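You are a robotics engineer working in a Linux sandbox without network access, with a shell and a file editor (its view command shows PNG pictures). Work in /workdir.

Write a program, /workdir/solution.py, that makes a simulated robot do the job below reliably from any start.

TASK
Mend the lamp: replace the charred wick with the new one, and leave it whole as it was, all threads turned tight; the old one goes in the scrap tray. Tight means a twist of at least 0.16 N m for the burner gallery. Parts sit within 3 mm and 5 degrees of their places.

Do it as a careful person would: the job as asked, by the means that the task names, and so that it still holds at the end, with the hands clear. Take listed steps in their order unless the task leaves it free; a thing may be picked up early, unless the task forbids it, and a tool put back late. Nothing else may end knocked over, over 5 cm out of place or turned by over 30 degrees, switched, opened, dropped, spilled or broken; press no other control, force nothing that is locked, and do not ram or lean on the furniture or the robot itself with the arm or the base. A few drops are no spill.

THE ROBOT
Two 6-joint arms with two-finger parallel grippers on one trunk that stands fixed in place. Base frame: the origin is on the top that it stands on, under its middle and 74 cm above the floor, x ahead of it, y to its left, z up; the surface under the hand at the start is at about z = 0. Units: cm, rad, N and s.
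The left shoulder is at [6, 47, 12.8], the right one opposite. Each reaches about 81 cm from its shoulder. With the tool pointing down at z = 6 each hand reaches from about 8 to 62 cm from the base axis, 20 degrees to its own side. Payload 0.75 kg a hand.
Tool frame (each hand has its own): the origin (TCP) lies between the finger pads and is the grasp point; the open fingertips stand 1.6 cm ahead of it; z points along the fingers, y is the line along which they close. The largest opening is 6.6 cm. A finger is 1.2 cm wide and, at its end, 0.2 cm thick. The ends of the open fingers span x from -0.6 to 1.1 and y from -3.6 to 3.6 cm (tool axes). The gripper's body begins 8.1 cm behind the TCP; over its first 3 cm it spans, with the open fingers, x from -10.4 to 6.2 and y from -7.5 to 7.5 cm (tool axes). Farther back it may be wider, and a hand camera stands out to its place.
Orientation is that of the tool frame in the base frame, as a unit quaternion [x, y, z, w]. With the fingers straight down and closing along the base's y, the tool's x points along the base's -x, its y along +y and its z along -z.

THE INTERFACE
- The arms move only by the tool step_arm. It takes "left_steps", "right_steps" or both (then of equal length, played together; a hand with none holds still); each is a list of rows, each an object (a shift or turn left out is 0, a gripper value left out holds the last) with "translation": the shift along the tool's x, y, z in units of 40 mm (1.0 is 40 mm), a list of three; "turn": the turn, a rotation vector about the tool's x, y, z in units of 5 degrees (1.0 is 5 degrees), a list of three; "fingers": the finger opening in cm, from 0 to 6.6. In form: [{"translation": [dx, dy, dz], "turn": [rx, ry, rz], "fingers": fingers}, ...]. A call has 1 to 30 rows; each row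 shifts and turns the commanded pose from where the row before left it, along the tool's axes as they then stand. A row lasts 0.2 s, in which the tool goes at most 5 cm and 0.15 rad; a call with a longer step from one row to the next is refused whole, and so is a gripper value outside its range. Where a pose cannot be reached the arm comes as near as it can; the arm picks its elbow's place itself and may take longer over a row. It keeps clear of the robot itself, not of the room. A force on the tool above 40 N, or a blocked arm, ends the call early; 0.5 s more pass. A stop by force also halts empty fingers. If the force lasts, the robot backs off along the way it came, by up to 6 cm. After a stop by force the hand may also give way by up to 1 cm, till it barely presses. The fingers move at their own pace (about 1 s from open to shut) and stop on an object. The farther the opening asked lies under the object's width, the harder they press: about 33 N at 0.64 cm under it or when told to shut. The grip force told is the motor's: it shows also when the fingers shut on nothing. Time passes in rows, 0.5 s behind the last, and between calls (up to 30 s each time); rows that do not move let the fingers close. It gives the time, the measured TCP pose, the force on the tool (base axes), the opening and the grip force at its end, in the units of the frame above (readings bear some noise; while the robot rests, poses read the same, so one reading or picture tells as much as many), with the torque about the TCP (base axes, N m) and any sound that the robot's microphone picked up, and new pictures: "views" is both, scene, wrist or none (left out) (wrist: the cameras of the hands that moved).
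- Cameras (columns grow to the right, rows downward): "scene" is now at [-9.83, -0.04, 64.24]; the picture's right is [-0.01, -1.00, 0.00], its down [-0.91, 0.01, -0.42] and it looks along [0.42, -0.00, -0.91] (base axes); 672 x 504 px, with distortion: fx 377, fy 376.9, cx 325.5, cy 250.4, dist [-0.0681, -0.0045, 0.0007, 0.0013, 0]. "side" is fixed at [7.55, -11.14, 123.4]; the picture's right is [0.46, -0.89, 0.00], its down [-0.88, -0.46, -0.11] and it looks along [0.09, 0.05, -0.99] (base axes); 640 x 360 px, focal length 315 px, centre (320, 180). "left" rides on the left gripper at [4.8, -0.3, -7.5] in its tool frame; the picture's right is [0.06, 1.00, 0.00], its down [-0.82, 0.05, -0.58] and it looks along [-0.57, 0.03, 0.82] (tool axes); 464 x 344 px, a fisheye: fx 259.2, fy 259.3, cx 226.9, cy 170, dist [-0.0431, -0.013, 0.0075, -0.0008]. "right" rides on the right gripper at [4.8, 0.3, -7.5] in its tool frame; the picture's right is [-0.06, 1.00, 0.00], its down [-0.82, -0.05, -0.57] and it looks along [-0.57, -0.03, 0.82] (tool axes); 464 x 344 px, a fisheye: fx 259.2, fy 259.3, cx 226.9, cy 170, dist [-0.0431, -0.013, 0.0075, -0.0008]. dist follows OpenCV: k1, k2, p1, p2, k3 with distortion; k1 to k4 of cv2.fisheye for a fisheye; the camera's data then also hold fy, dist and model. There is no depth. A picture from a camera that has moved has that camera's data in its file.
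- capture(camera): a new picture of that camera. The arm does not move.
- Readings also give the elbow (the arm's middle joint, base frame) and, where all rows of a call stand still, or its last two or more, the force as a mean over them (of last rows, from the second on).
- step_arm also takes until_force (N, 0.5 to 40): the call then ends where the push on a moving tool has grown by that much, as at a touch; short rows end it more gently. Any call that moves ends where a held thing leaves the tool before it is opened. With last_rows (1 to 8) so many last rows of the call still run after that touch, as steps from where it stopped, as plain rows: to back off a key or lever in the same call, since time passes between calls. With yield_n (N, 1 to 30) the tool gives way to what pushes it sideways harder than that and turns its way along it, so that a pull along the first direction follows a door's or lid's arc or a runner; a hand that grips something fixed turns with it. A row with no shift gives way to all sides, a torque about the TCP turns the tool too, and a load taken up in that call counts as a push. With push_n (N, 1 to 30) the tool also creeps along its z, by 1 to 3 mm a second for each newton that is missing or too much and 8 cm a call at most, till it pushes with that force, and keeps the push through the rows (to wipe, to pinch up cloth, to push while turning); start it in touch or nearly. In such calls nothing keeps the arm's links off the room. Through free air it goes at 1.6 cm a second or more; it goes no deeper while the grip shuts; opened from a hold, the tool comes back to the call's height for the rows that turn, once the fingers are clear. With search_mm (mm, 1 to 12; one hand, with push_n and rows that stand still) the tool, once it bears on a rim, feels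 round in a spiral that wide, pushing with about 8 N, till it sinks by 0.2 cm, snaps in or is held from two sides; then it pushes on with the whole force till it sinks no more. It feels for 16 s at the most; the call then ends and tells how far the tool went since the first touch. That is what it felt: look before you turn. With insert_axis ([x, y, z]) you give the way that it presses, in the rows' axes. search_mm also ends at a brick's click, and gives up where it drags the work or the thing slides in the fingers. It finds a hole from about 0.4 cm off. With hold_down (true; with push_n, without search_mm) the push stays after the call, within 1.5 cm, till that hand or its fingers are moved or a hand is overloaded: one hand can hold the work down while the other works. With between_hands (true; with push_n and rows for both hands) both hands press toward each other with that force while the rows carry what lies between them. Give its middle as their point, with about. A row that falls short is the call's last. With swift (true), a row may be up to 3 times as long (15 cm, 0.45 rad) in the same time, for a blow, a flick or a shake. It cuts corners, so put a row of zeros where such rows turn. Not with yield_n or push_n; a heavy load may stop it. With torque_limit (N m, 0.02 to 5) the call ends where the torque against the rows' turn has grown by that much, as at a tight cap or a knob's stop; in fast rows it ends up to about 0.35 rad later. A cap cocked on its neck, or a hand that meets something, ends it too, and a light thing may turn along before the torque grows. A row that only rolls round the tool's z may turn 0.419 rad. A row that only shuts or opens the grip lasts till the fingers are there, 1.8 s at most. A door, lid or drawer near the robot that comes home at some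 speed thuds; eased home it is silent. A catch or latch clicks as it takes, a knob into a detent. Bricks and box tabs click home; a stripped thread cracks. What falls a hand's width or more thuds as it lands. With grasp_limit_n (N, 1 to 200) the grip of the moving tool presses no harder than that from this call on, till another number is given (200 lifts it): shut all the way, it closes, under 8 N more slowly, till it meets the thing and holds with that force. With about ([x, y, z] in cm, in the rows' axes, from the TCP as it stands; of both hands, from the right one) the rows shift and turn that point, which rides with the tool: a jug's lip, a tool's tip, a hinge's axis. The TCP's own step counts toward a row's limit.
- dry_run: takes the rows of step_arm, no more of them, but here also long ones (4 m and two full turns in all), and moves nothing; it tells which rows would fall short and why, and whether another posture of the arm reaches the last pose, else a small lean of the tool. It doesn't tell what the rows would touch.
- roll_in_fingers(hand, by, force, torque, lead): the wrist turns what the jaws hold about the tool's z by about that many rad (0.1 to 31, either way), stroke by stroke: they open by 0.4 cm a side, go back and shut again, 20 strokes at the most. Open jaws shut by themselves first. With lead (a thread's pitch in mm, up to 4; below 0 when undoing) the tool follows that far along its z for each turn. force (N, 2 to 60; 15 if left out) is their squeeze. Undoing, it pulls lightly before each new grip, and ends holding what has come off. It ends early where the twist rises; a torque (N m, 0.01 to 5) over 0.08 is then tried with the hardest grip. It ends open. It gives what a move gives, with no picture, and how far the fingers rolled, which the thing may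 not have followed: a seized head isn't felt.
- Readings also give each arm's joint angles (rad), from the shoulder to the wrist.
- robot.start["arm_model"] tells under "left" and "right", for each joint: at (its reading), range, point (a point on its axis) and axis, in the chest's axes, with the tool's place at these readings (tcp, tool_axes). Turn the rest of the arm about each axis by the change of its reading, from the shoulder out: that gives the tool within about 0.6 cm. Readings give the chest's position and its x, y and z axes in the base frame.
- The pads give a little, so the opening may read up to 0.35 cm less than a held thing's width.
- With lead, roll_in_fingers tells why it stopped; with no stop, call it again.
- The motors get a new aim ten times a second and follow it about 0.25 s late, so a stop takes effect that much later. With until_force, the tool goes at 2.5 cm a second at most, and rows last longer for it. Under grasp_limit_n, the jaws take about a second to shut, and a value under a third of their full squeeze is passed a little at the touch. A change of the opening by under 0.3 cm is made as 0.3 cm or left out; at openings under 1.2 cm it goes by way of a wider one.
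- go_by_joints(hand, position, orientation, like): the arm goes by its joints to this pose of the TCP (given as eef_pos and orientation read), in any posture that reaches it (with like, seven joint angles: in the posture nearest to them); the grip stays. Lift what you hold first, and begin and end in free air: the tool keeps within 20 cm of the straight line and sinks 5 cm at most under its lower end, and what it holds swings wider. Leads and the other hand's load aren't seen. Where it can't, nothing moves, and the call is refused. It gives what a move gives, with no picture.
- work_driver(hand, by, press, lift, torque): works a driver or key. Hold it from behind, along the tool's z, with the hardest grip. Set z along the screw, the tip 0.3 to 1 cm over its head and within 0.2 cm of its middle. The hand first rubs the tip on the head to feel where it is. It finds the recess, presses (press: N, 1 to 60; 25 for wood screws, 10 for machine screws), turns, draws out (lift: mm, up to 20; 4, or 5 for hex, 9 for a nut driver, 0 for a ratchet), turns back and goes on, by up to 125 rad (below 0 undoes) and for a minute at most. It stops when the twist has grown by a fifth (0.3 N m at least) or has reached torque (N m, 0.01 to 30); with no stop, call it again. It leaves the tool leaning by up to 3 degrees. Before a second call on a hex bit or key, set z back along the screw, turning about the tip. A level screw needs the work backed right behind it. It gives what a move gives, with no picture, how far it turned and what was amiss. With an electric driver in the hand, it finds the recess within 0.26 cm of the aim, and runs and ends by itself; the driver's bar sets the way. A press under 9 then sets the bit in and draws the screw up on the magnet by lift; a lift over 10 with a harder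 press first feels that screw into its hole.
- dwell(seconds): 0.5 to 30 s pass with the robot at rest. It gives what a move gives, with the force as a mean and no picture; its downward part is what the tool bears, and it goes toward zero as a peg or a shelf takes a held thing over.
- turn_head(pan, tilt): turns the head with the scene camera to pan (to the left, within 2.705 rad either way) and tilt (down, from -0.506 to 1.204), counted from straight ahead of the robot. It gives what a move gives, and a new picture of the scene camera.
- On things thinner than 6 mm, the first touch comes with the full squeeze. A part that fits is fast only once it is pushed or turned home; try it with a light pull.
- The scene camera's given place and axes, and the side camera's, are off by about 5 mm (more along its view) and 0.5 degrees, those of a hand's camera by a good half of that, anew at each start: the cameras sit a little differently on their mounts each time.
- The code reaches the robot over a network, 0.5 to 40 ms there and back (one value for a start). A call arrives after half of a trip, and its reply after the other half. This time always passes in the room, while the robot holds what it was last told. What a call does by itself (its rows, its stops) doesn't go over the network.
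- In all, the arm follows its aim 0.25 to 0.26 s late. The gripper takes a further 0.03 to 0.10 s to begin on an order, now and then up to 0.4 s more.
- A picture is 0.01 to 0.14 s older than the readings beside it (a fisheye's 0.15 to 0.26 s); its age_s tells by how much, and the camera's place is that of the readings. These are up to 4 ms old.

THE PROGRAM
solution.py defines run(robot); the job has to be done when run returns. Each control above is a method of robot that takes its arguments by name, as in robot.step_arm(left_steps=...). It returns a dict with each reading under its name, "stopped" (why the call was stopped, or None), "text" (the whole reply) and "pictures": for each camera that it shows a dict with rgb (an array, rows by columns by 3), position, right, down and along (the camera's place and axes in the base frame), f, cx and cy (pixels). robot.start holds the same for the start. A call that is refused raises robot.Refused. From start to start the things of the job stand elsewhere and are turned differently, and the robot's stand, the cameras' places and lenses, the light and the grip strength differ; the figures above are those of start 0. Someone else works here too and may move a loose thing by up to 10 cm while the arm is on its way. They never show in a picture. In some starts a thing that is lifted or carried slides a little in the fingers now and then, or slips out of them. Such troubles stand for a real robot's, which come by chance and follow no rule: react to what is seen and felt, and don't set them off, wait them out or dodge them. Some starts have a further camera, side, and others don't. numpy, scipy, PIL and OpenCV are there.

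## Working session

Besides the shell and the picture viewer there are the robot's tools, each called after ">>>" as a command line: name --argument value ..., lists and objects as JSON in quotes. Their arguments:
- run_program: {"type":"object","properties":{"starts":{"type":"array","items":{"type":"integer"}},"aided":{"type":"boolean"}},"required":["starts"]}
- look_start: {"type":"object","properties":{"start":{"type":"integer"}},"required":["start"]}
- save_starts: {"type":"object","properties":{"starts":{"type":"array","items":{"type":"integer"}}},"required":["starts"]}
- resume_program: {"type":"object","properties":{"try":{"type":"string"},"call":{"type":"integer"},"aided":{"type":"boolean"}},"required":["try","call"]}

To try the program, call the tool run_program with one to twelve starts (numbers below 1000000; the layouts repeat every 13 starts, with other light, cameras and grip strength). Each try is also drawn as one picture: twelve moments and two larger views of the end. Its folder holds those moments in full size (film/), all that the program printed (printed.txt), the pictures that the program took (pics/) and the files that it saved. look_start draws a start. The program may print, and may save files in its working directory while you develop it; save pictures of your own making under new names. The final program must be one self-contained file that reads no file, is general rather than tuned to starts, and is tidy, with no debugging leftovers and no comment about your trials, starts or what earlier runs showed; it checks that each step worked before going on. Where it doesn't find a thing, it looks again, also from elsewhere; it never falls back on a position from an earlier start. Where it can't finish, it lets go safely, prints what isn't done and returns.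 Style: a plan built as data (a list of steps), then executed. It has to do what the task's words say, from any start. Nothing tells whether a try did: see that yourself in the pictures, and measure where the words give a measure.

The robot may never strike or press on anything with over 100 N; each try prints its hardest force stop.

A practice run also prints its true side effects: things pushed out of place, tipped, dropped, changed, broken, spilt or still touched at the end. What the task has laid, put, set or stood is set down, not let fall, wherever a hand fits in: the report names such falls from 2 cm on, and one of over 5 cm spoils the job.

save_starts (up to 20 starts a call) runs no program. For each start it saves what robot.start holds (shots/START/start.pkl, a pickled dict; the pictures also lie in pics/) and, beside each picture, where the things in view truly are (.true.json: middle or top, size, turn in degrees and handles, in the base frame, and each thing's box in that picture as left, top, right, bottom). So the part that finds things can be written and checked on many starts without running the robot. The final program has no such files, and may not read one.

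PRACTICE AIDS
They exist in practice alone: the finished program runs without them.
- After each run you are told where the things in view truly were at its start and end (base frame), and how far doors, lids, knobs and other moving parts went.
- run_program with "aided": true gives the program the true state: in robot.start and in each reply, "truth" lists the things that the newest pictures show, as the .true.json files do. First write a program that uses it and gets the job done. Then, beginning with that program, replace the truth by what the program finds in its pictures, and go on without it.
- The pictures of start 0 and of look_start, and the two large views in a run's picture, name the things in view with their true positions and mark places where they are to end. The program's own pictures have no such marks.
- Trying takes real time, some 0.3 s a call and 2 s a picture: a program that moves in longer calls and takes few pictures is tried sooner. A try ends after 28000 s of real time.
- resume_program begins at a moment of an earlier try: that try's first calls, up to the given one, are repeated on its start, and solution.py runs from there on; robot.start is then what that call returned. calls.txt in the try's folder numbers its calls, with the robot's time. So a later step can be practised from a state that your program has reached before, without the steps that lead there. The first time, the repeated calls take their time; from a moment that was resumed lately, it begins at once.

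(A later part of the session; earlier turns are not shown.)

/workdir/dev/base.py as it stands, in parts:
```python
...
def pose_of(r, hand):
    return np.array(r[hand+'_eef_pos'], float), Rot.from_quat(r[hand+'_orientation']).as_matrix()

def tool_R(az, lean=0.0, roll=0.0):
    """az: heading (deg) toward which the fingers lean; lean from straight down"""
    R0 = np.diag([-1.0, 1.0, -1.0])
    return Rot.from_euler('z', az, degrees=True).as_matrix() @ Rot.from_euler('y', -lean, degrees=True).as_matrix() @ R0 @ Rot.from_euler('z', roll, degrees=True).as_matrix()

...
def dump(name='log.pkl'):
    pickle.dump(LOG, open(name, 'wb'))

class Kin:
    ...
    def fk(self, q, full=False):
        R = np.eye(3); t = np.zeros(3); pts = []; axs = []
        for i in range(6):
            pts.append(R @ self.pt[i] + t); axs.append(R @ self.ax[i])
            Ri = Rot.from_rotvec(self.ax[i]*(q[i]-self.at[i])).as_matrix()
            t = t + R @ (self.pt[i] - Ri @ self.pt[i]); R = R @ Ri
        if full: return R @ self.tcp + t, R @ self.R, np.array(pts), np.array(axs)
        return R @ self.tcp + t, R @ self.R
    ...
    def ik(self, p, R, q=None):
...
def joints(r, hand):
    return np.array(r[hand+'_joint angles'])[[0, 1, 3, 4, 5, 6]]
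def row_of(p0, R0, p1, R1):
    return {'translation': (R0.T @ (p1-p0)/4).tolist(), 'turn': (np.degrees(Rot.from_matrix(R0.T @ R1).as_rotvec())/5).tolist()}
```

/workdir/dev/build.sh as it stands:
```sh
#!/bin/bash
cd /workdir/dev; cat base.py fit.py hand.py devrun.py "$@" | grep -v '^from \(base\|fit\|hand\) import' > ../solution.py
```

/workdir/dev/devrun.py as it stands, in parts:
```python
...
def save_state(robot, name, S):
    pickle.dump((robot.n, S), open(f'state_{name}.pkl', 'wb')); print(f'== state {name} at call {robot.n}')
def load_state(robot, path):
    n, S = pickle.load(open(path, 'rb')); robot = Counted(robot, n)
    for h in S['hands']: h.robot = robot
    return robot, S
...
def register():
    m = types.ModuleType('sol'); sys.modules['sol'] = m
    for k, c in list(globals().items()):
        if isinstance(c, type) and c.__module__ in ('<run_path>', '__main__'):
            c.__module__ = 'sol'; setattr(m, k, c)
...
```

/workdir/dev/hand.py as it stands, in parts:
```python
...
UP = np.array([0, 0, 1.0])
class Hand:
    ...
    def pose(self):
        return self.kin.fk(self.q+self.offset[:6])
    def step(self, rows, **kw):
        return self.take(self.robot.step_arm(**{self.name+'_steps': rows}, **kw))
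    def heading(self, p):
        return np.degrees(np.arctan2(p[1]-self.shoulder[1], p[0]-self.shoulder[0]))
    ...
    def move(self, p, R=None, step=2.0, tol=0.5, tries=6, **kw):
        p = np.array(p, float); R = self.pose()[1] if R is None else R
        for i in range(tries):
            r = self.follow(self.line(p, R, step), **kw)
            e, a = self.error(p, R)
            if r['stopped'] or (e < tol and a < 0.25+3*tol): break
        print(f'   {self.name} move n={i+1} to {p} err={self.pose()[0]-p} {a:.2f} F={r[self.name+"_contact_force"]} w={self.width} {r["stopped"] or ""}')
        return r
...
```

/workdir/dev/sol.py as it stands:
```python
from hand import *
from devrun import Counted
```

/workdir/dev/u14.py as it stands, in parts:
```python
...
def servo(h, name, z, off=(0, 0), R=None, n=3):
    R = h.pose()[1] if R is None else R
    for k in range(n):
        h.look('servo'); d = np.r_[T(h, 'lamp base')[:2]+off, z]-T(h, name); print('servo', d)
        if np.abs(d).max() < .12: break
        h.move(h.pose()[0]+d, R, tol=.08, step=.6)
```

```bash
cd /workdir; cat > /tmp/v.py <<'EOF'
import sys; sys.path.insert(0,'/workdir/dev')
from sol import *
D=pickle.load(open(sys.argv[1]+'/D.pkl','rb')); kin=pickle.load(open(sys.argv[1]+'/kin.pkl','rb'))
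np.set_printoptions(precision=1,formatter={'float':lambda v:f'{v:5.1f}'})
prev=None
for d in D:
    q=kin.ik(*d['P'],d['q'])[0]
    print(f"{d['tag']:9s}",(d['qc']-q)*1e3,'dq',(q-(q if prev is None else prev))[:3]*1e3,'rd',(d['q']-q)[:3]*1e3,'mm',(d['P'][0]-d['C'][0])*10); prev=q
EOF
python3 /tmp/v.py runs/023_start0
```

```text
go        [  4.4   3.5  -6.1   2.1  -5.6  -9.9] dq [  0.0   0.0   0.0] rd [ -1.6  -0.6   0.2] mm [  0.6  -3.2  -0.5]
go        [  4.0 -10.1   8.2   3.3  -0.3   2.5] dq [ 50.1 -182.6 417.1] rd [ -0.6  -0.1   1.1] mm [  2.9   1.5  -0.8]
rest      [  4.0  -9.8   6.6   2.2  -0.7   2.6] dq [  0.0  -0.3   1.7] rd [  1.3  -0.8   0.4] mm [  2.5   1.2  -1.2]
rest      [  3.7  -9.7   6.1   2.2  -0.3   2.3] dq [  0.3  -0.1   0.5] rd [  1.1  -0.6   1.9] mm [  2.4   1.2  -1.3]
rest      [  3.8  -9.4   5.8   2.2  -0.3   2.4] dq [ -0.1  -0.3   0.3] rd [  1.2  -0.3   1.6] mm [  2.4   1.1  -1.3]
rest      [  3.8  -9.4   5.2   2.2   0.4   2.4] dq [ -0.0   0.0   0.6] rd [  1.2  -0.4   1.0] mm [  2.4   1.1  -1.5]
z-0.3     [  1.8  -7.8   7.4   4.4  -0.2   0.2] dq [  2.0  -1.1   7.2] rd [ -0.8   0.8   0.8] mm [  2.3   1.4  -0.3]
z-0.3     [  2.4  -6.8   8.0   3.9   1.0   0.9] dq [ -0.6  -0.5   8.8] rd [ -0.2   1.2   0.9] mm [  2.5   1.6   0.2]
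z-0.3     [  2.5  -5.8   5.9   3.9   2.1   0.9] dq [ -0.1  -0.3  11.3] rd [ -0.1  -0.5  -0.4] mm [  2.4   1.3  -0.1]
z-0.3     [  1.7  -6.5  11.0   3.9  -2.3   0.1] dq [  0.8   1.5   4.1] rd [ -0.9  -2.0   1.5] mm [  2.3   1.7   1.2]
z-0.3     [  2.2  -4.7   7.4   3.9  -0.5   0.6] dq [ -0.5  -0.9  12.7] rd [ -0.4  -1.0   0.8] mm [  2.2   1.1   0.7]
z-0.3     [  0.5  -4.1   9.4   3.4  -0.4  -1.1] dq [  1.7   0.4   7.0] rd [ -0.1  -1.4   0.8] mm [  1.8   1.8   1.5]
z-0.3     [  0.3  -1.4   8.5   3.9   2.3  -1.4] dq [  0.2  -1.6   9.8] rd [ -0.3   0.2  -1.0] mm [  1.9   1.9   2.1]
z-0.3     [  0.2  -0.8   8.9   3.9   1.3  -1.6] dq [  0.1   0.5   8.5] rd [ -0.4  -0.3  -0.5] mm [  1.8   1.8   2.4]
z-0.3     [  0.6   0.3   8.7   3.9   0.4  -1.2] dq [ -0.4   0.2   8.9] rd [ -0.0  -0.5  -0.4] mm [  1.8   1.5   2.7]
z-0.3     [  0.6   1.5   3.1   3.4   0.4  -1.2] dq [ -0.0   0.2  14.2] rd [ -0.0  -0.7   1.4] mm [  1.1   0.3   1.4]
z-0.3     [  0.4   4.2   6.9   3.9  -1.7  -1.5] dq [  0.2  -1.2   4.7] rd [ -0.2   0.5  -0.3] mm [  1.3   0.6   3.4]
z-0.3     [ -0.3   4.2   6.5   4.0  -1.3  -2.2] dq [  0.7   1.5   8.8] rd [ -0.9  -1.0   1.9] mm [  1.1   0.7   3.3]
z-0.3     [  0.1   6.5   9.1   4.5  -1.7  -2.0] dq [ -0.4  -0.7   5.8] rd [ -0.5  -0.3   1.1] mm [  1.5   1.0   4.8]
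z-0.3     [  0.5   5.3  11.8   3.4  -4.9  -1.4] dq [ -0.4   3.0   5.5] rd [ -0.1  -1.4   2.6] mm [  1.5   1.2   5.2]
z-0.3     [  0.5   4.4  11.1   3.4  -3.3  -1.4] dq [ -0.0   2.7   8.9] rd [ -0.1  -1.1   2.7] mm [  1.6   1.4   4.7]
z0.3      [ -0.2   2.4   2.1   4.5   2.1  -2.3] dq [  0.7   0.1   0.8] rd [ -0.8  -1.2   1.9] mm [  1.1   0.4   1.4]
z0.3      [ -1.3   0.5  -5.3   6.2   3.1  -3.7] dq [  1.1   0.2  -0.9] rd [ -1.9   0.6   0.8] mm [  0.4  -1.0  -1.4]
z0.3      [ -0.8  -2.7  -5.6   5.6   2.1  -3.1] dq [ -0.5   1.5  -8.0] rd [ -1.4  -0.9   1.8] mm [  0.4  -1.1  -2.5]
z0.3      [ -0.1  -4.6  -4.8   4.5   1.6  -2.1] dq [ -0.7   0.4  -9.2] rd [  0.2  -1.3   2.0] mm [  0.5  -0.9  -2.9]
z0.3      [ -1.4  -6.0  -7.0   5.0   2.5  -3.5] dq [  1.3  -0.0  -6.3] rd [ -1.1  -1.2   1.3] mm [  0.1  -1.0  -4.0]
z0.3      [ -0.5  -6.9  -9.7   3.9   4.4  -2.4] dq [ -1.0  -0.5  -5.9] rd [ -0.1  -0.7   0.2] mm [  0.1  -1.2  -5.1]
z0.3      [ -1.3  -7.7  -5.5   5.0   2.6  -3.2] dq [  0.8  -0.5 -12.9] rd [ -0.9  -0.3   1.2] mm [  0.4  -0.5  -4.1]
z0.3      [ -1.4  -8.8  -7.0   4.4   0.8  -3.2] dq [  0.1  -0.1  -7.2] rd [ -1.0  -0.1   1.4] mm [  0.0  -1.0  -4.9]
z0.3      [ -0.8  -9.8 -10.9   3.3   4.1  -2.5] dq [ -0.5   0.0  -5.0] rd [ -0.5  -0.2   1.5] mm [ -0.1  -1.1  -6.4]
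z0.3      [ -2.1 -10.1  -9.3   4.9   1.6  -3.9] dq [  1.3  -0.7 -10.6] rd [ -1.7   0.6   1.1] mm [ -0.2  -1.1  -6.0]
z0.3      [ -1.9 -10.4  -7.5   4.4   3.0  -3.6] dq [ -0.2  -0.5 -10.9] rd [ -1.5   1.1  -0.1] mm [  0.1  -0.4  -5.6]
z0.3      [ -2.4 -11.9  -9.0   4.9   3.1  -4.1] dq [  0.5   0.7  -7.8] rd [ -2.0  -1.6   0.7] mm [  0.0  -0.5  -6.5]
z0.3      [ -2.1 -12.3  -4.9   4.9  -0.6  -3.7] dq [ -0.3  -0.3 -13.4] rd [ -1.7  -1.3   2.1] mm [  0.2  -0.3  -5.4]
z0.3      [ -2.4 -11.5  -9.4   4.9   3.1  -4.0] dq [  0.3  -1.4  -4.9] rd [ -2.0   0.1  -0.1] mm [  0.0  -0.5  -6.5]
z0.3      [ -2.2 -12.4  -7.1   4.9   1.7  -3.8] dq [ -0.2   0.4 -11.8] rd [  0.2  -0.3   0.7] mm [  0.2  -0.2  -6.1]
z-0.1     [ -2.0 -10.7  -4.9   4.4   0.6  -3.6] dq [ -0.2  -1.6   1.0] rd [  0.4   1.2  -0.3] mm [  0.2  -0.1  -4.9]
z-0.1     [ -2.2 -10.5  -0.4   3.8  -1.3  -3.7] dq [  0.2   0.0  -1.4] rd [  0.2  -0.8   1.1] mm [  0.3   0.5  -3.5]
z-0.1     [ -2.2 -11.2   4.1   4.4  -0.6  -3.8] dq [  0.0   0.9  -1.3] rd [  0.2  -2.6   2.4] mm [  0.9   1.5  -2.4]
z-0.1     [ -2.7  -9.1   6.1   5.0  -0.4  -4.3] dq [  0.5  -1.9   1.1] rd [ -0.3  -0.7   1.4] mm [  1.0   1.8  -1.1]
z-0.1     [ -3.7  -7.7   7.9   6.1  -2.0  -5.3] dq [  1.0  -1.2   1.3] rd [ -1.3   0.5   0.0] mm [  0.9   1.8  -0.1]
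z-0.1     [ -3.5  -7.2  10.4   6.1  -4.9  -5.2] dq [ -0.1  -0.3   0.6] rd [ -1.1  -1.2   1.4] mm [  0.9   1.7   0.8]
z-0.1     [ -2.2  -8.0  12.3   4.4  -4.9  -3.8] dq [ -1.3   1.0   1.2] rd [  0.2  -2.2   2.2] mm [  1.2   2.1   1.1]
z-0.1     [ -3.0  -7.1  13.3   5.6  -5.1  -4.7] dq [  0.8  -0.7   2.1] rd [ -0.6  -1.5   2.1] mm [  1.2   2.2   1.7]
z-0.1     [ -2.5  -5.7  11.8   5.0  -2.3  -4.2] dq [ -0.5  -1.2   4.6] rd [ -0.2  -0.4   0.5] mm [  1.3   2.3   1.7]
z-0.1     [ -3.4  -4.7   7.8   5.0   0.8  -5.1] dq [  0.8  -0.7   7.1] rd [ -1.0   0.3   0.4] mm [  0.9   2.1   0.8]
z-0.1     [ -2.7  -5.4   8.8   5.0   0.4  -4.4] dq [ -0.7   0.9   2.0] rd [ -0.3  -0.6   0.4] mm [  1.2   2.2   0.9]
z-0.1     [ -2.6  -4.3   8.0   5.0   0.2  -4.3] dq [ -0.1  -0.8   3.9] rd [ -0.2   0.2  -0.5] mm [  1.1   1.9   1.0]
z-0.1     [ -3.5  -6.0   8.1   5.6  -1.1  -5.2] dq [  0.9   1.9   2.9] rd [ -1.1  -1.8   2.6] mm [  0.9   1.9   0.5]
z-0.1     [ -3.5  -4.2   7.6   5.0   0.5  -5.3] dq [  0.1  -1.5   3.6] rd [ -1.2  -0.3  -0.0] mm [  0.8   2.0   0.9]
z-0.1     [ -3.5  -3.9  10.3   5.0  -2.5  -5.3] dq [ -0.0   0.0   0.3] rd [ -1.2  -0.3   1.6] mm [  0.8   2.0   1.8]
rest      [ -3.5  -3.3   8.9   5.0  -1.7  -5.3] dq [  0.0  -0.7   1.4] rd [ -1.2   0.4   0.3] mm [  0.7   1.8   1.6]
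rest      [ -3.4  -3.0   8.0   5.0  -1.1  -5.2] dq [ -0.1  -0.2   0.9] rd [ -1.0   0.6  -0.7] mm [  0.7   1.7   1.4]
rest      [ -3.1  -4.1   9.1   5.6  -3.9  -4.9] dq [ -0.3   1.1  -1.1] rd [ -0.7  -0.5   2.5] mm [  0.8   1.4   1.4]
j0+0.002  [ -0.9  -3.8   8.5   5.6  -3.6  -4.7] dq [ -0.1  -0.3   0.6] rd [ -0.6  -0.2   1.9] mm [  1.4   1.0   1.3]
j0+0.002  [  1.3  -3.3   5.5   5.0   1.6  -4.5] dq [ -0.2  -0.6   3.0] rd [ -0.3   0.4  -0.1] mm [  2.1   1.0   0.6]
j0+0.002  [  3.3  -3.3   5.2   5.0   1.9  -4.5] dq [ -0.0   0.0   0.3] rd [ -0.3   0.3  -0.4] mm [  2.6   0.8   0.5]
j0+0.002  [  2.7  -3.5   5.0   6.2   3.9  -4.5] dq [  2.6   0.1   0.2] rd [ -1.0   0.2  -0.6] mm [  2.8   1.1   0.4]
j0+0.002  [  0.7  -3.1   4.7   4.5   5.1  -3.8] dq [  3.9  -0.3   0.4] rd [  0.1   0.5  -0.9] mm [  2.0   1.6   0.4]
j0+0.002  [  0.0  -3.8   5.4   6.2   3.9  -4.9] dq [  2.7   0.6  -0.7] rd [ -0.6  -0.1  -0.3] mm [  2.1   1.5   0.4]
j0+0.002  [  2.0  -3.3   4.5   2.2  -5.2  -4.6] dq [  0.1  -0.5   0.9] rd [  0.4   0.4   0.9] mm [  1.1  -0.2   0.3]
j0+0.002  [  2.9  -3.1   4.3   3.3  -3.5  -5.8] dq [  1.1  -0.2   0.2] rd [ -0.7   0.6   0.7] mm [  1.7  -0.2   0.3]
j0+0.002  [  2.2  -2.8   4.7   3.3  -4.1  -5.7] dq [  2.6  -0.3  -0.4] rd [  0.6   0.9  -1.0] mm [  1.4  -0.2   0.5]
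j0+0.002  [  0.0  -2.8   3.7   6.1  -2.6  -5.7] dq [  4.2  -0.0   1.0] rd [ -1.6   0.9  -2.0] mm [  1.3  -0.0   0.2]
j0+0.002  [  3.7  -3.1   4.0   3.3  -3.2  -3.8] dq [ -1.7   0.3  -0.4] rd [  0.1   0.5   0.4] mm [  1.9  -0.3   0.2]
j0+0.002  [  5.7  -3.1   4.0   3.3  -3.2  -3.8] dq [  0.0   0.0   0.0] rd [  0.1   0.5   0.4] mm [  2.5  -0.6   0.2]
j0-0.002  [  1.7  -2.6   3.8   6.1  -2.9  -6.0] dq [  2.0  -0.5   0.2] rd [ -1.9   1.0   0.2] mm [  1.8  -0.3   0.3]
j0-0.002  [ -0.4  -2.9   4.1   6.1  -3.0  -6.1] dq [  0.1   0.3  -0.3] rd [ -1.0   0.8   0.5] mm [  1.2   0.1   0.3]
j0-0.002  [ -2.2  -2.6   3.8   6.1  -2.9  -6.0] dq [ -0.1  -0.3   0.3] rd [ -0.9   1.0   0.2] mm [  0.6   0.2   0.3]
j0-0.002  [ -4.4  -2.9   4.2   6.1  -3.0  -6.1] dq [  0.1   0.3  -0.3] rd [ -1.0   0.8   0.5] mm [  0.1   0.6   0.3]
j0-0.002  [ -6.2  -2.6   3.8   6.1  -2.9  -6.0] dq [ -0.1  -0.3   0.3] rd [ -1.9  -0.9   0.2] mm [ -0.5   0.8   0.3]
j0-0.002  [ -8.0  -2.7   4.3   6.1  -3.3  -7.4] dq [ -0.3   0.1  -0.5] rd [ -1.6  -1.1  -1.4] mm [ -1.0   1.1   0.4]
j0-0.002  [ -9.1  -3.0   4.6   4.5  -2.2  -6.4] dq [ -0.9   0.3  -0.3] rd [ -0.7  -1.3  -1.1] mm [ -1.5   1.6   0.4]
j0-0.002  [-10.3  -2.6   4.5   5.6  -0.8  -5.8] dq [ -0.7  -0.4   0.1] rd [ -2.0  -0.9   0.8] mm [ -1.6   1.9   0.5]
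j0-0.002  [ -9.1  -3.2   4.4   5.6  -0.2  -5.3] dq [ -3.2   0.5   0.1] rd [ -0.8  -1.5   0.7] mm [ -1.2   1.9   0.3]
j0-0.002  [ -8.8  -2.4   4.3   5.6  -0.8  -4.7] dq [ -2.3  -0.7   0.1] rd [ -0.4  -0.8   0.6] mm [ -1.1   1.7   0.5]
j0-0.002  [ -9.3  -2.2   3.0   5.6   0.2  -4.2] dq [ -1.5  -0.2   1.3] rd [ -1.9  -0.5  -0.6] mm [ -1.3   1.6   0.2]
j0-0.002  [ -8.6  -2.4   3.9   5.6  -0.4  -1.5] dq [ -2.6   0.2  -0.8] rd [ -1.3  -0.7   0.2] mm [ -1.1   1.6   0.4]
j0-0.002  [ -7.3  -2.6   4.4   5.6  -0.8  -2.7] dq [ -3.3   0.2  -0.5] rd [ -0.9  -0.9   0.7] mm [ -0.7   1.5   0.5]
j0-0.002  [ -8.5  -2.1   3.3   5.0   2.7  -1.9] dq [ -0.8  -0.4   1.1] rd [ -0.2  -0.4   1.6] mm [ -1.0   2.1   0.3]
j0-0.002  [-10.1  -2.0   2.8   5.0   3.1  -1.5] dq [ -0.4  -0.1   0.5] rd [  0.2  -0.3   1.1] mm [ -1.4   2.3   0.2]
j0-0.002  [ -8.7  -1.3   1.7   5.0   3.5  -2.5] dq [ -3.5  -0.8   1.1] rd [ -0.3   0.4  -0.0] mm [ -1.1   1.8   0.1]
j1+0.002  [ -6.0  -0.8   3.0   2.2  -4.1   0.5] dq [ -2.6   1.6  -1.4] rd [ -0.7  -1.1   1.3] mm [ -1.4   0.6   0.6]
j1+0.002  [ -5.3   0.4   1.8   3.9  -3.3  -0.7] dq [ -0.8   0.7   1.2] rd [  0.1   0.1   0.1] mm [ -0.9   0.2   0.7]
j1+0.002  [ -4.9   2.8   1.5   3.3  -0.5  -0.2] dq [ -0.4  -0.3   0.4] rd [  0.5   0.5  -0.2] mm [ -0.8   0.4   1.3]
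j1+0.002  [ -4.8   4.3   2.0   3.3  -0.5  -0.1] dq [ -0.1   0.4  -0.5] rd [ -1.4   0.0   0.2] mm [ -0.8   0.4   2.0]
j1+0.002  [ -5.0   4.4   1.7   4.4   3.3  -0.5] dq [  0.2   1.9   0.3] rd [ -1.6   0.1  -0.0] mm [ -0.3   1.0   1.9]
j1+0.002  [ -5.0   6.4   1.7   4.4   3.3  -0.5] dq [  0.0   0.0   0.0] rd [ -1.6   0.1  -0.0] mm [ -0.4   0.8   2.6]
j1+0.002  [ -4.0   7.1   2.1   3.3   2.6   0.6] dq [ -1.0   1.3  -0.4] rd [ -0.7  -1.2   0.4] mm [ -0.4   0.7   2.9]
j1+0.002  [ -3.4   5.4   3.1   1.7  -0.8   3.1] dq [ -0.6   3.7  -1.0] rd [ -0.1  -1.9   1.4] mm [ -0.6   0.5   2.7]
j1+0.002  [ -3.3   4.8   2.2   3.9  -1.2  -1.4] dq [ -0.2   2.6   0.9] rd [  0.1   0.6   0.5] mm [ -0.3   0.1   2.2]
j1+0.002  [ -3.1   5.5   2.6   3.9  -0.3  -1.3] dq [ -0.1   1.3  -0.4] rd [  0.2  -0.7   0.8] mm [ -0.2   0.2   2.6]
j1+0.002  [ -2.6   2.4   2.8   2.8  -4.2  -3.4] dq [ -0.5   5.2  -0.2] rd [  0.8   0.1   1.1] mm [ -0.4  -0.2   1.6]
j1+0.002  [ -2.6   5.0   1.8   1.7   1.6  -3.2] dq [ -0.0  -0.7   1.0] rd [ -1.2   0.8   0.1] mm [ -0.3   0.6   2.2]
j1-0.002  [ -2.6   2.2   2.3   1.7   1.9  -3.2] dq [ -0.0   0.8  -0.5] rd [  0.8   0.0   0.6] mm [ -0.1   0.9   1.4]
j1-0.002  [ -2.7   0.7   1.9   1.7   1.9  -3.4] dq [  0.1  -0.4   0.5] rd [  0.7   0.4   0.1] mm [ -0.2   0.9   0.8]
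j1-0.002  [ -3.1  -0.9   1.7   2.2  -1.1  -3.8] dq [  0.4  -0.4   0.2] rd [  0.3   0.8  -0.1] mm [ -0.4   0.5   0.2]
j1-0.002  [ -3.2  -3.2   2.0   2.2  -1.1  -1.2] dq [  0.2   0.3  -0.3] rd [  0.2   0.6  -1.7] mm [ -0.3   0.7  -0.4]
j1-0.002  [ -3.7  -5.1   2.0   1.6   1.6  -4.3] dq [  0.4  -0.1   0.0] rd [ -0.3   0.6  -1.8] mm [ -0.3   1.4  -1.1]
j1-0.002  [ -3.7  -7.1   2.0   1.6   1.6  -4.3] dq [ -0.0  -0.0   0.0] rd [ -0.3   0.6   0.2] mm [ -0.2   1.5  -1.7]
j1-0.002  [ -3.8  -8.7   1.8   1.6   1.3  -4.5] dq [  0.1  -0.5   0.2] rd [ -0.4   1.1   0.1] mm [ -0.2   1.6  -2.3]
j1-0.002  [ -4.0 -10.7   2.1   2.2  -1.8  -4.7] dq [  0.2   0.0  -0.3] rd [ -0.6   1.1   0.4] mm [ -0.4   1.2  -2.8]
j1-0.002  [ -4.0 -10.2   2.2   4.4  -0.9  -2.2] dq [  0.0  -2.5  -0.0] rd [ -0.7  -0.5   0.4] mm [  0.1   1.1  -2.7]
j1-0.002  [ -4.0 -11.3   2.8   4.4  -2.5  -2.2] dq [  0.0  -0.9  -0.7] rd [ -0.7  -1.6   1.1] mm [  0.1   1.1  -2.8]
j1-0.002  [ -4.6 -11.4   2.7   4.4  -4.3  -2.8] dq [  0.6  -1.9   0.1] rd [ -1.2  -0.6   1.0] mm [ -0.3   0.8  -2.9]
j1-0.002  [ -4.6 -13.3   3.0   4.4  -4.6  -2.8] dq [  0.0  -0.0  -0.3] rd [ -1.2  -0.6   1.3] mm [ -0.2   1.0  -3.4]
j1-0.002  [ -3.1  -5.3   1.5   3.9   4.0  -3.0] dq [ -1.5 -10.1   1.5] rd [  0.2   0.5  -0.2] mm [  0.5   1.5  -1.2]
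j1-0.002  [ -3.5  -7.6   1.9   4.4   1.2  -3.4] dq [  0.4   0.3  -0.4] rd [ -0.1   0.1   0.2] mm [  0.3   1.2  -1.9]
j1-0.002  [ -3.9  -9.2   3.5   3.3  -2.5  -2.0] dq [  0.4  -0.4  -1.6] rd [ -0.6  -1.5   1.7] mm [ -0.1   1.2  -1.9]
j1-0.002  [ -5.0 -10.2   3.1   4.4  -1.4  -3.2] dq [  1.1  -1.0   0.4] rd [ -1.7  -0.5   1.3] mm [ -0.1   1.4  -2.4]
j2+0.002  [ -4.9  -9.9   4.8   4.4  -1.4  -3.1] dq [ -0.1  -0.3   0.3] rd [ -1.5  -0.2   1.0] mm [  0.1   1.7  -1.8]
j2+0.002  [ -4.1  -6.3   4.2   2.2   1.5  -2.1] dq [ -0.8  -3.7   2.6] rd [ -0.7   0.5   0.4] mm [ -0.0   1.9  -0.8]
j2+0.002  [ -3.4  -7.4   7.0   1.1   0.1  -1.3] dq [ -0.7   1.1  -0.9] rd [ -0.0  -0.6   1.3] mm [  0.2   2.3  -0.3]
j2+0.002  [ -3.0  -6.1   4.3   1.1   3.5  -0.9] dq [ -0.4  -1.3   4.7] rd [  0.4   0.7  -0.5] mm [  0.3   2.3  -0.7]
j2+0.002  [ -3.0  -5.5   4.0   1.1   5.2  -0.9] dq [  0.0  -0.6   2.3] rd [  0.4   1.2  -0.8] mm [  0.4   2.5  -0.6]
j2+0.002  [ -4.1  -7.1   7.3   5.6  -2.3  -4.1] dq [  1.1   1.6  -1.3] rd [ -0.7  -0.3   0.6] mm [  0.6   1.7  -0.1]
j2+0.002  [ -4.3  -6.7   8.5   5.6  -1.9  -4.3] dq [  0.1  -0.4   0.8] rd [ -0.9   0.1   1.8] mm [  0.7   2.0   0.4]
j2+0.002  [ -4.1  -7.3   7.2   5.0  -2.4  -2.3] dq [ -0.2   0.7   3.3] rd [ -0.7  -0.6   1.5] mm [  0.5   1.7  -0.2]
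j2+0.002  [ -4.1  -7.4   8.6   5.0  -1.7  -2.3] dq [  0.0   0.1   0.6] rd [ -0.7  -2.7   2.9] mm [  0.7   2.1   0.2]
j2+0.002  [ -4.4  -5.7   3.0   5.0   4.1  -2.7] dq [  0.3  -1.7   7.6] rd [ -1.0  -0.9   2.3] mm [  0.5   1.9  -0.9]
j2+0.002  [ -3.9  -1.7   0.0   5.0   5.1  -2.2] dq [ -0.5  -4.0   5.0] rd [ -0.5  -0.9   0.3] mm [  0.3   1.1  -0.5]
j2+0.002  [ -4.1  -2.3   2.4   5.0   5.4  -2.4] dq [  0.3   0.6  -0.3] rd [ -0.8  -1.5   0.6] mm [  0.5   1.8  -0.0]
j2-0.002  [ -4.0  -2.0   0.1   5.0   5.4  -2.3] dq [ -0.1  -0.3   0.3] rd [ -0.6  -1.2   0.3] mm [  0.3   1.2  -0.6]
j2-0.002  [ -4.2  -1.6  -2.7   5.0   5.8  -2.5] dq [  0.1  -0.4   0.8] rd [ -0.8  -0.9  -0.4] mm [ -0.0   0.7  -1.3]
j2-0.002  [ -4.0  -1.3  -4.7   5.0   5.5  -2.3] dq [ -0.1  -0.3   0.0] rd [ -0.7  -0.5   1.6] mm [ -0.2   0.2  -1.8]
j2-0.002  [ -5.7  -1.6  -7.1   7.2   2.3  -5.9] dq [  1.7   0.3   0.4] rd [ -2.3  -0.8  -0.9] mm [ -0.8  -0.8  -2.6]
j2-0.002  [ -4.5  -0.8  -9.2   4.4   1.1  -2.8] dq [ -1.1  -0.7   0.1] rd [ -1.2  -0.1  -1.0] mm [ -1.3  -1.4  -3.0]
j2-0.002  [ -4.6  -0.0 -11.1   4.4   0.2  -2.8] dq [  0.0  -0.8  -0.1] rd [ -1.2   0.8  -0.8] mm [ -1.6  -2.0  -3.3]
j2-0.002  [ -4.5  -1.7  -6.6   4.4  -4.7  -2.7] dq [ -0.0   1.7  -6.5] rd [ -1.2  -0.9   0.7] mm [ -1.5  -1.8  -2.5]
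j2-0.002  [ -4.4  -2.0  -7.2   4.4  -5.7  -2.6] dq [ -0.1   0.3  -1.4] rd [ -1.0  -1.3   2.0] mm [ -1.6  -2.1  -2.8]
j2-0.002  [ -5.0  -0.8  -6.8   5.0  -4.9  -3.2] dq [  0.6  -1.2  -2.4] rd [ -1.6  -0.1   1.4] mm [ -1.6  -1.9  -2.3]
j2-0.002  [ -5.0   0.2  -9.6   2.8  -1.3  -3.0] dq [ -0.0  -1.1   0.8] rd [ -1.6   1.0   0.6] mm [ -2.0  -1.8  -2.8]
j2-0.002  [ -4.4  -0.9  -7.7   3.9  -2.4  -2.5] dq [ -0.6   1.1  -3.9] rd [ -1.0  -0.1   0.5] mm [ -1.5  -1.7  -2.6]
j2-0.002  [ -3.2  -0.8  -4.4   2.2  -6.6  -1.2] dq [ -1.2  -0.1  -5.3] rd [  0.2  -0.0   0.8] mm [ -1.5  -1.8  -1.6]
j2-0.002  [ -3.6   0.2  -7.2   1.7  -4.1  -3.2] dq [  0.3  -1.1   0.8] rd [ -0.2   1.1  -2.0] mm [ -1.8  -1.9  -2.1]
j2-0.002  [ -4.0  -1.4  -6.5   5.6  -3.0  -2.3] dq [  0.4   1.6  -2.8] rd [ -0.6  -0.6   0.8] mm [ -1.0  -1.7  -2.4]
j2-0.002  [ -3.2  -0.4  -8.2   3.9  -3.2  -1.4] dq [ -0.8  -1.0  -0.3] rd [  0.1   0.4  -0.9] mm [ -1.3  -2.1  -2.6]
j2-0.002  [ -4.2  -0.7  -3.9   4.4  -4.8  -2.4] dq [  1.0   0.3  -6.3] rd [ -0.9   0.1   0.3] mm [ -1.2  -1.4  -1.4]
dither0   [ -3.0  -1.4   1.0   2.3  -3.5  -0.1] dq [ -5.4   9.0  -4.6] rd [ -0.5  -1.8   2.0] mm [ -0.6  -0.1  -0.1]
dither0   [ -4.5  -2.3   1.8   3.9   2.7   1.0] dq [ 12.2   1.6  -9.8] rd [ -0.6   0.5  -0.2] mm [ -0.1   1.3  -0.2]
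dither0   [ -2.6  -0.8  -1.7   1.1  -3.0   0.4] dq [ -1.8   3.4  -2.6] rd [ -0.8  -0.8   2.4] mm [ -1.0  -0.5  -0.8]
dither0   [ -1.2   0.3  -2.9   4.5   2.1  -0.2] dq [ -6.1   9.0   0.2] rd [ -1.7  -1.8   2.2] mm [  0.3  -0.4  -0.8]
dither0   [ -0.9  -4.9   1.8   1.7   2.0   2.1] dq [-10.0  -0.3  -3.4] rd [  0.3  -1.6   1.6] mm [  0.6   1.1  -1.1]
dither0   [  1.0  -3.2  -2.2   3.9   0.5   2.1] dq [  6.4   1.8  -0.6] rd [ -1.1  -1.3   0.2] mm [  0.9  -0.6  -1.7]
dither0   [ -1.9  -2.9  -2.2   2.2   1.2  -1.7] dq [  5.6  -2.6  11.9] rd [ -1.7  -0.7   1.3] mm [ -0.2   0.0  -1.6]
dither0   [  1.3  -3.0  -2.0   2.2   1.1  -2.9] dq [  4.4  -0.4  -2.6] rd [ -1.1  -0.4  -0.1] mm [  0.8  -0.4  -1.6]
dither1   [  1.3  -0.0   1.2   1.7  -2.3  -0.2] dq [ -2.8  -4.8 -11.2] rd [  0.7  -0.5   1.1] mm [  0.6  -0.5   0.3]
dither1   [  2.7  -5.4   4.0   1.7   0.2   3.0] dq [ -7.9  12.5 -13.6] rd [ -0.4  -1.0   0.7] mm [  1.7   0.7  -0.6]
dither1   [ -3.3  -6.6   1.0   3.3   3.4  -7.6] dq [  2.0   1.5  10.1] rd [ -0.4  -2.5   0.7] mm [  0.3   1.5  -1.9]
dither1   [ -0.0  -1.8   2.8   5.5   0.1  -0.0] dq [ -6.7  -2.2  -0.9] rd [ -0.7  -1.3  -0.4] mm [  1.3   0.2   0.3]
dither1   [ -0.7  -0.5  -2.3   3.4   0.5  -2.3] dq [  4.1   4.7 -10.2] rd [  0.2  -0.0  -0.2] mm [  0.2  -0.5  -0.8]
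dither1   [  2.2  -1.4   0.3   2.3  -2.8   0.7] dq [  0.0   1.2   0.6] rd [  0.2  -1.3   1.2] mm [  0.9  -0.8  -0.4]
dither1   [ -7.5  -2.7  -4.8   3.9   2.5  -6.4] dq [  6.8  -0.6   9.3] rd [  0.4  -0.7   1.8] mm [ -1.7   0.4  -2.3]
dither1   [ -1.9  -2.4  -1.5   2.3   0.1   1.0] dq [-14.1  -1.9  -4.0] rd [  0.5   0.1   0.8] mm [ -0.2  -0.0  -1.3]
```

```bash
cd /workdir; python3 - <<'EOF'
import json,glob,pickle,numpy as np
for s in range(13):
    T={}
    for f in sorted(glob.glob(f'shots/{s}/pics/*.true.json')):
        for t in json.load(open(f))['things']: T[t['name']]=t
    st=pickle.load(open(f'shots/{s}/start.pkl','rb'))
    g=lambda n:(T[n]['centre'][:2],T[n]['yaw']) if n in T else None
    print(s,'lamp',g('lamp base'),'wick',g('new wick'),'tray',g('scrap tray'),'leaf',g('leaflet'),T['leaflet']['size'] if 'leaflet' in T else '','hold',g('wooden holder'),list(st['pictures']), [n for n in T if n not in ('lamp base','new wick','scrap tray','leaflet','wooden holder','lamp chimney','lamp shade','flame spreader','scrap')])
    print('    ',st['left_eef_pos'],st['right_eef_pos'],st['chest position'],st.get('head pan, tilt'),st['pictures']['scene']['position'], T['lamp base']['size'])
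p=st['pictures']['right']; print({k:v for k,v in p.items() if k!='rgb'})
EOF
```

```text
0 lamp ([17.8, -1.2], -109.0) wick ([1.2, -15.1], -102.0) tray ([10.9, -23.5], -89.0) leaf ([38.3, -39.1], -102.0) [42.0, 19.3, 26.5] hold None ['scene', 'right', 'left', 'side'] []
     [39.65, 46.91, 30.38] [28.27, -21.32, 30.87] [0.01, -0.02, 12.8] [-0.007, 1.141] [-9.830e+00 -4.000e-02  6.424e+01] [16.5, 16.5, 14.0]
1 lamp ([17.1, -6.9], -99.0) wick ([-2.1, -18.0], -76.0) tray ([21.6, -27.3], -114.0) leaf ([45.0, -33.7], -78.0) [42.0, 19.3, 26.5] hold None ['scene', 'right', 'left', 'side'] []
     [39.67, 47.11, 30.21] [37.1, -41.79, 30.94] [0.0, 0.0, 12.81] [-0.25, 1.082] [-9.6  -1.64 64.62] [16.5, 16.5, 14.0]
2 lamp ([18.0, -8.8], -88.0) wick ([4.2, -13.9], -99.0) tray ([14.4, -28.4], -76.0) leaf ([50.6, -39.8], -91.0) [42.0, 19.3, 26.5] hold None ['scene', 'right', 'left', 'side'] []
     [39.66, 46.83, 30.32] [29.8, -38.85, 30.99] [-0.01, 0.02, 12.81] [-0.204, 1.025] [-9.14 -1.41 65.01] [16.5, 16.5, 14.0]
3 lamp ([19.1, -0.7], -73.0) wick ([1.4, -8.6], -101.0) tray ([12.9, -20.6], -107.0) leaf ([39.9, -39.5], -87.0) [42.0, 19.3, 26.5] hold ([13.3, 26.4], -114.0) ['scene', 'right', 'left', 'side'] ['burner gallery']
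     [30.02, 47.13, 32.77] [29.14, -20.08, 33.21] [0.0, 0.0, 12.8] [-0.178, 1.065] [-9.31 -1.2  64.59] [16.5, 16.5, 14.0]
4 lamp ([17.7, 0.9], -81.0) wick ([2.1, -14.4], -80.0) tray ([21.6, -20.9], -111.0) leaf ([43.4, -36.0], -90.0) [42.0, 19.3, 26.5] hold ([15.3, 20.1], -70.0) ['scene', 'right', 'left', 'side'] ['burner gallery']
     [28.15, 6.84, 30.7] [29.12, -20.09, 30.85] [-0.02, -0.01, 12.81] [0.094, 1.136] [-9.81  0.59 64.27] [16.5, 16.5, 14.0]
5 lamp ([16.0, 3.3], -95.0) wick ([0.8, -15.4], -84.0) tray ([14.1, -19.5], -61.0) leaf ([39.4, -35.1], -103.0) [42.0, 19.3, 26.5] hold ([16.4, 31.2], -94.0) ['scene', 'right', 'left', 'side'] ['burner gallery']
     [25.99, 12.76, 30.82] [25.88, -12.8, 30.83] [0.0, -0.0, 12.79] [-0.314, 1.155] [-10.24  -1.88  64.15] [16.5, 16.5, 14.0]
6 lamp ([16.2, -2.9], -82.0) wick ([-3.1, -12.8], -106.0) tray ([12.3, -20.6], -91.0) leaf ([40.1, -37.0], -71.0) [42.0, 19.3, 26.5] hold ([12.5, 26.7], -71.0) ['scene', 'right', 'left', 'side'] ['burner gallery']
     [39.63, 47.07, 30.22] [34.8, -35.62, 30.96] [0.01, -0.02, 12.79] [-0.344, 1.107] [-9.95 -2.16 64.45] [16.5, 16.5, 14.0]
7 lamp ([16.2, -9.6], -75.0) wick ([-3.7, -19.5], -102.0) tray ([12.9, -30.7], -102.0) leaf ([47.0, -36.1], -81.0) [42.0, 19.3, 26.5] hold None ['scene', 'right', 'left', 'side'] ['burner gallery']
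     [30.04, 47.02, 32.42] [29.85, -35.46, 36.5] [0.01, 0.01, 12.8] None [-18.59 -26.66 118.36] [16.5, 16.5, 14.0]
8 lamp ([17.4, 2.5], -109.0) wick ([-2.7, -14.2], -124.0) tray ([19.4, -19.3], -76.0) leaf ([40.7, -38.4], -96.0) [42.0, 19.3, 26.5] hold ([-3.2, 15.0], -65.0) ['scene', 'right', 'left', 'side'] ['burner gallery']
     [27.01, 10.38, 30.76] [25.32, -13.89, 33.05] [-0.01, -0.01, 12.79] [0.005, 1.176] [-1.010e+01  3.000e-02  6.402e+01] [16.5, 16.5, 14.0]
9 lamp ([18.7, -0.7], -67.0) wick ([-0.5, -9.8], -117.0) tray ([12.5, -23.3], -81.0) leaf ([40.4, -39.0], -80.0) [42.0, 19.3, 26.5] hold None ['scene', 'right', 'left', 'side'] ['burner gallery']
     [30.06, 46.98, 33.63] [28.45, -21.01, 34.2] [0.01, 0.01, 12.79] [-0.323, 1.185] [-10.46  -1.85  63.98] [16.5, 16.5, 14.0]
10 lamp ([14.4, -5.5], -89.0) wick ([-7.4, -9.3], -106.0) tray ([10.9, -26.6], -98.0) leaf ([37.4, -34.9], -94.0) [42.0, 19.3, 26.5] hold None ['scene', 'right', 'left', 'side'] []
     [39.63, 46.98, 30.19] [35.44, -46.47, 30.94] [-0.0, -0.01, 12.82] [-0.187, 1.155] [-10.05  -1.12  64.14] [16.5, 16.5, 14.0]
11 lamp ([16.4, -13.2], -89.0) wick ([6.1, -25.1], -91.0) tray ([19.0, -31.1], -99.0) leaf ([43.7, -38.0], -94.0) [42.0, 19.3, 26.5] hold None ['scene', 'right', 'left', 'side'] ['burner gallery']
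     [30.01, 47.08, 32.4] [33.46, -38.12, 30.96] [0.0, 0.01, 12.8] [-0.663, 1.052] [-10.64  -4.19  64.82] [16.5, 16.5, 14.0]
12 lamp ([18.4, 1.1], -67.0) wick ([0.6, -18.5], -81.0) tray ([15.1, -20.6], -64.0) leaf ([37.5, -37.7], -97.0) [42.0, 19.3, 26.5] hold None ['scene', 'right', 'left', 'side'] ['burner gallery']
     [28.43, 6.03, 30.72] [29.4, -19.67, 33.54] [0.0, -0.0, 12.8] [0.105, 1.18] [-10.16   0.62  64.  ] [16.5, 16.5, 14.0]
{'position': array([ 24.71, -19.36,  41.13]), 'right': array([ 0.0522,  0.9985, -0.017 ]), 'down': array([ 0.8243, -0.0335,  0.5651]), 'along': array([ 0.5637, -0.0436, -0.8248]), 'f': 259.2, 'cx': 226.9, 'cy': 170.0, 'fy': 259.3, 'dist': array([-0.0431, -0.013 ,  0.0075, -0.0008]), 'model': 'fisheye', 'age_s': 0.155}
```

```bash
cd /workdir; cat > dev/u21.py <<'EOF'
PLAY2 = np.array([5, 7.5, 8.0, 2.0, 2.5, 3.5])*1e-3
DEAD = np.array([1.0, 0.9, 1.2, 2.0, 2.0, 4.0])*1e-3
class Hand2(Hand):
    def __init__(self, old, robot):
        self.__dict__.update(old.__dict__); self.robot = robot
        self.take(robot.start); self.cmd = self.kin.fk(self.q+old.play)
        self.bias = np.zeros(6); self.play = PLAY2.copy(); self.side = np.zeros(6)
    def take(self, r):
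        self.r = r; self.width = r[self.name+'_gripper_width']
        self.q = self.kin.ik(*pose_of(r, self.name), joints(r, self.name))[0]
        if r.get('stopped'): self.cmd = pose_of(r, self.name); self.bias = np.zeros(6)
        return r
    def follow(self, Q, hold=1, learn=1.0, **kw):
        q0 = aim = self.q; rows = []; side = np.zeros(6)
        for q in Q:
            go = np.abs(q-aim) > DEAD
            side = np.where(go, np.sign(q-aim), side); aim = np.where(go, q, aim)
            nxt = self.kin.fk(aim+self.bias+side*self.play)
            rows.append(row_of(*self.cmd, *nxt)); self.cmd = nxt
        rows += [{}]*hold
        for i in range(0, len(rows), 30):
            r = self.step(rows[i:i+30], **kw)
            if r['stopped']: return r
        err = np.clip(aim-self.q, -.008, .008)*np.abs(side)*learn
        self.bias += err*(0.6 if len(Q) > 3 else 0.3)
        self.play = np.clip(self.play+0.12*side*err, 0.4*PLAY2, 2*PLAY2)
        return r
    def line(self, p, R, step):
        p0, R0 = self.pose(); rv = Rot.from_matrix(R0.T @ R).as_rotvec()
        n = max(1, int(np.ceil(max(np.linalg.norm(p-p0)/step, np.linalg.norm(rv)/min(0.1, step*0.06)))))
        q = self.q+self.offset[:6]; Q = []
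        for k in range(1, n+1):
            q, err = self.kin.ik(p0+(p-p0)*k/n, R0 @ Rot.from_rotvec(rv*k/n).as_matrix(), q)
            if err > 0.3: print('   out of reach', err, p)
            Q.append(q-self.offset[:6])
        return Q
def upgrade(robot, S):
    S['hands'] = [h if type(h).__name__ == 'Hand2' else Hand2(h, robot) for h in S['hands']]
    return S['hands']
def descend(h, p, R, dz, n, *names, learn=0.5, look=True):
    for k in range(1, n+1):
        t = p+UP*dz*k
        h.follow([h.line(t, R, 9)[-1]], hold=2, learn=learn, **({'views': 'wrist'} if look else {}))
        print(k, 'err mm', (h.pose()[0]-t)*10, 'z %.2f' % h.pose()[0][2], h.r[h.name+'_mean force'], h.width, h.r['stopped'] or '', h.r.get('heard') or '', [(t['centre'], t['yaw'], t['tilt']) for t in h.r['truth'] if any(n in t['name'] for n in names)] if look else '')
if __name__ == "<run_path>": register()
EOF
cat > dev/e21.py <<'EOF'
def run(robot):
    robot, S = load_state(robot, '/workdir/runs/022_start0/state_over.pkl')
    L, Rt = upgrade(robot, S); p = S['p']
    try:
        h = Rt; p0, R = h.pose(); R = tool_R(h.heading(p), 0)
        for rep_ in range(2):
            h.move(p0+UP*3.5, R, tol=.08); descend(h, p0+UP*3.5, R, -.3, 11, look=False)
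        print(h.bias*1e3, h.play*1e3)
        servo(h, 'burner gallery', 16.4, R=R); p0 = h.pose()[0]
        save_state(robot, 'over', S)
        descend(h, p0, R, -.3, 17, 'gallery', 'base')
        save_state(robot, 'on', S)
    finally:
        dump()
EOF
dev/build.sh u14.py u21.py e21.py
```

```text
(no output)
```

>>> resume_program --try "022_start0" --call 645 --aided true

```text
start 0: the program crashed; ended at 875 s after 0 calls; force stops 0; side effects: ol font is still touched; ol gallery is still touched; picture: runs/024_start0/film.png
truly, at the start (base frame, cm): lamp base middle [17.8, -1.2, 7.0], turned -109.0 degrees; new wick middle [1.2, -15.1, 1.8], turned -102.0 degrees; lamp chimney middle [17.8, -1.2, 17.9], turned -109.0 degrees; lamp shade middle [17.8, -1.2, 17.3], turned -109.0 degrees; flame spreader middle [17.8, -1.2, 13.9], turned -109.0 degrees; scrap top [10.9, -23.5, 0.4], turned -89.0 degrees; leaflet middle [38.3, -39.1, 13.3], turned -102.0 degrees; scrap tray middle [10.9, -23.5, 1.1], turned -89.0 degrees
truly, at the end (base frame, cm): lamp base middle [17.4, -2.7, 7.0], turned -119.0 degrees; new wick middle [17.4, -2.7, 12.2], turned -124.0 degrees; lamp chimney middle [32.0, 15.7, 6.8], turned -85.0 degrees; lamp shade middle [32.1, 31.9, 4.1], turned -63.0 degrees; burner gallery middle [17.4, -2.7, 16.4], turned 180.0 degrees; flame spreader middle [35.9, -2.8, 1.7], turned -113.0 degrees; charred wick middle [11.4, -23.7, 2.2], turned -85.0 degrees; scrap top [11.0, -23.3, 0.4], turned -89.0 degrees; wooden holder middle [14.5, 20.0, 0.8], turned -121.0 degrees; scrap tray middle [11.0, -23.3, 1.1], turned -89.0 degrees; leaflet middle [38.3, -39.1, 13.3], turned -102.0 degrees
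Traceback (most recent call last):
  File "solution.py", line 540, in run
    robot, S = load_state(robot, '/workdir/runs/022_start0/state_over.pkl')
               ~~~~~~~~~~^^^^^^^^^^^^^^^^^^^^^^^^^^^^^^^^^^^^^^^^^^^^^^^^^^
  File "solution.py", line 459, in load_state
    n, S = pickle.load(open(path, 'rb')); robot = Counted(robot, n)
           ~~~~~~~~~~~^^^^^^^^^^^^^^^^^^
AttributeError: Can't get attribute 'Hand' on <module 'sol'>
```

```bash
cd /workdir; cat runs/024_start0/printed.txt | cut -c1-190 | head -40
```

```text
Traceback (most recent call last):
  File "solution.py", line 540, in run
    robot, S = load_state(robot, '/workdir/runs/022_start0/state_over.pkl')
               ~~~~~~~~~~^^^^^^^^^^^^^^^^^^^^^^^^^^^^^^^^^^^^^^^^^^^^^^^^^^
  File "solution.py", line 459, in load_state
    n, S = pickle.load(open(path, 'rb')); robot = Counted(robot, n)
           ~~~~~~~~~~~^^^^^^^^^^^^^^^^^^
AttributeError: Can't get attribute 'Hand' on <module 'sol'>
```

```bash
cd /workdir; sed -i "s/('<run_path>', '__main__'):/('<run_path>', '__main__', 'sol'):/" dev/devrun.py; dev/build.sh u14.py u21.py e21.py
```

```text
(no output)
```

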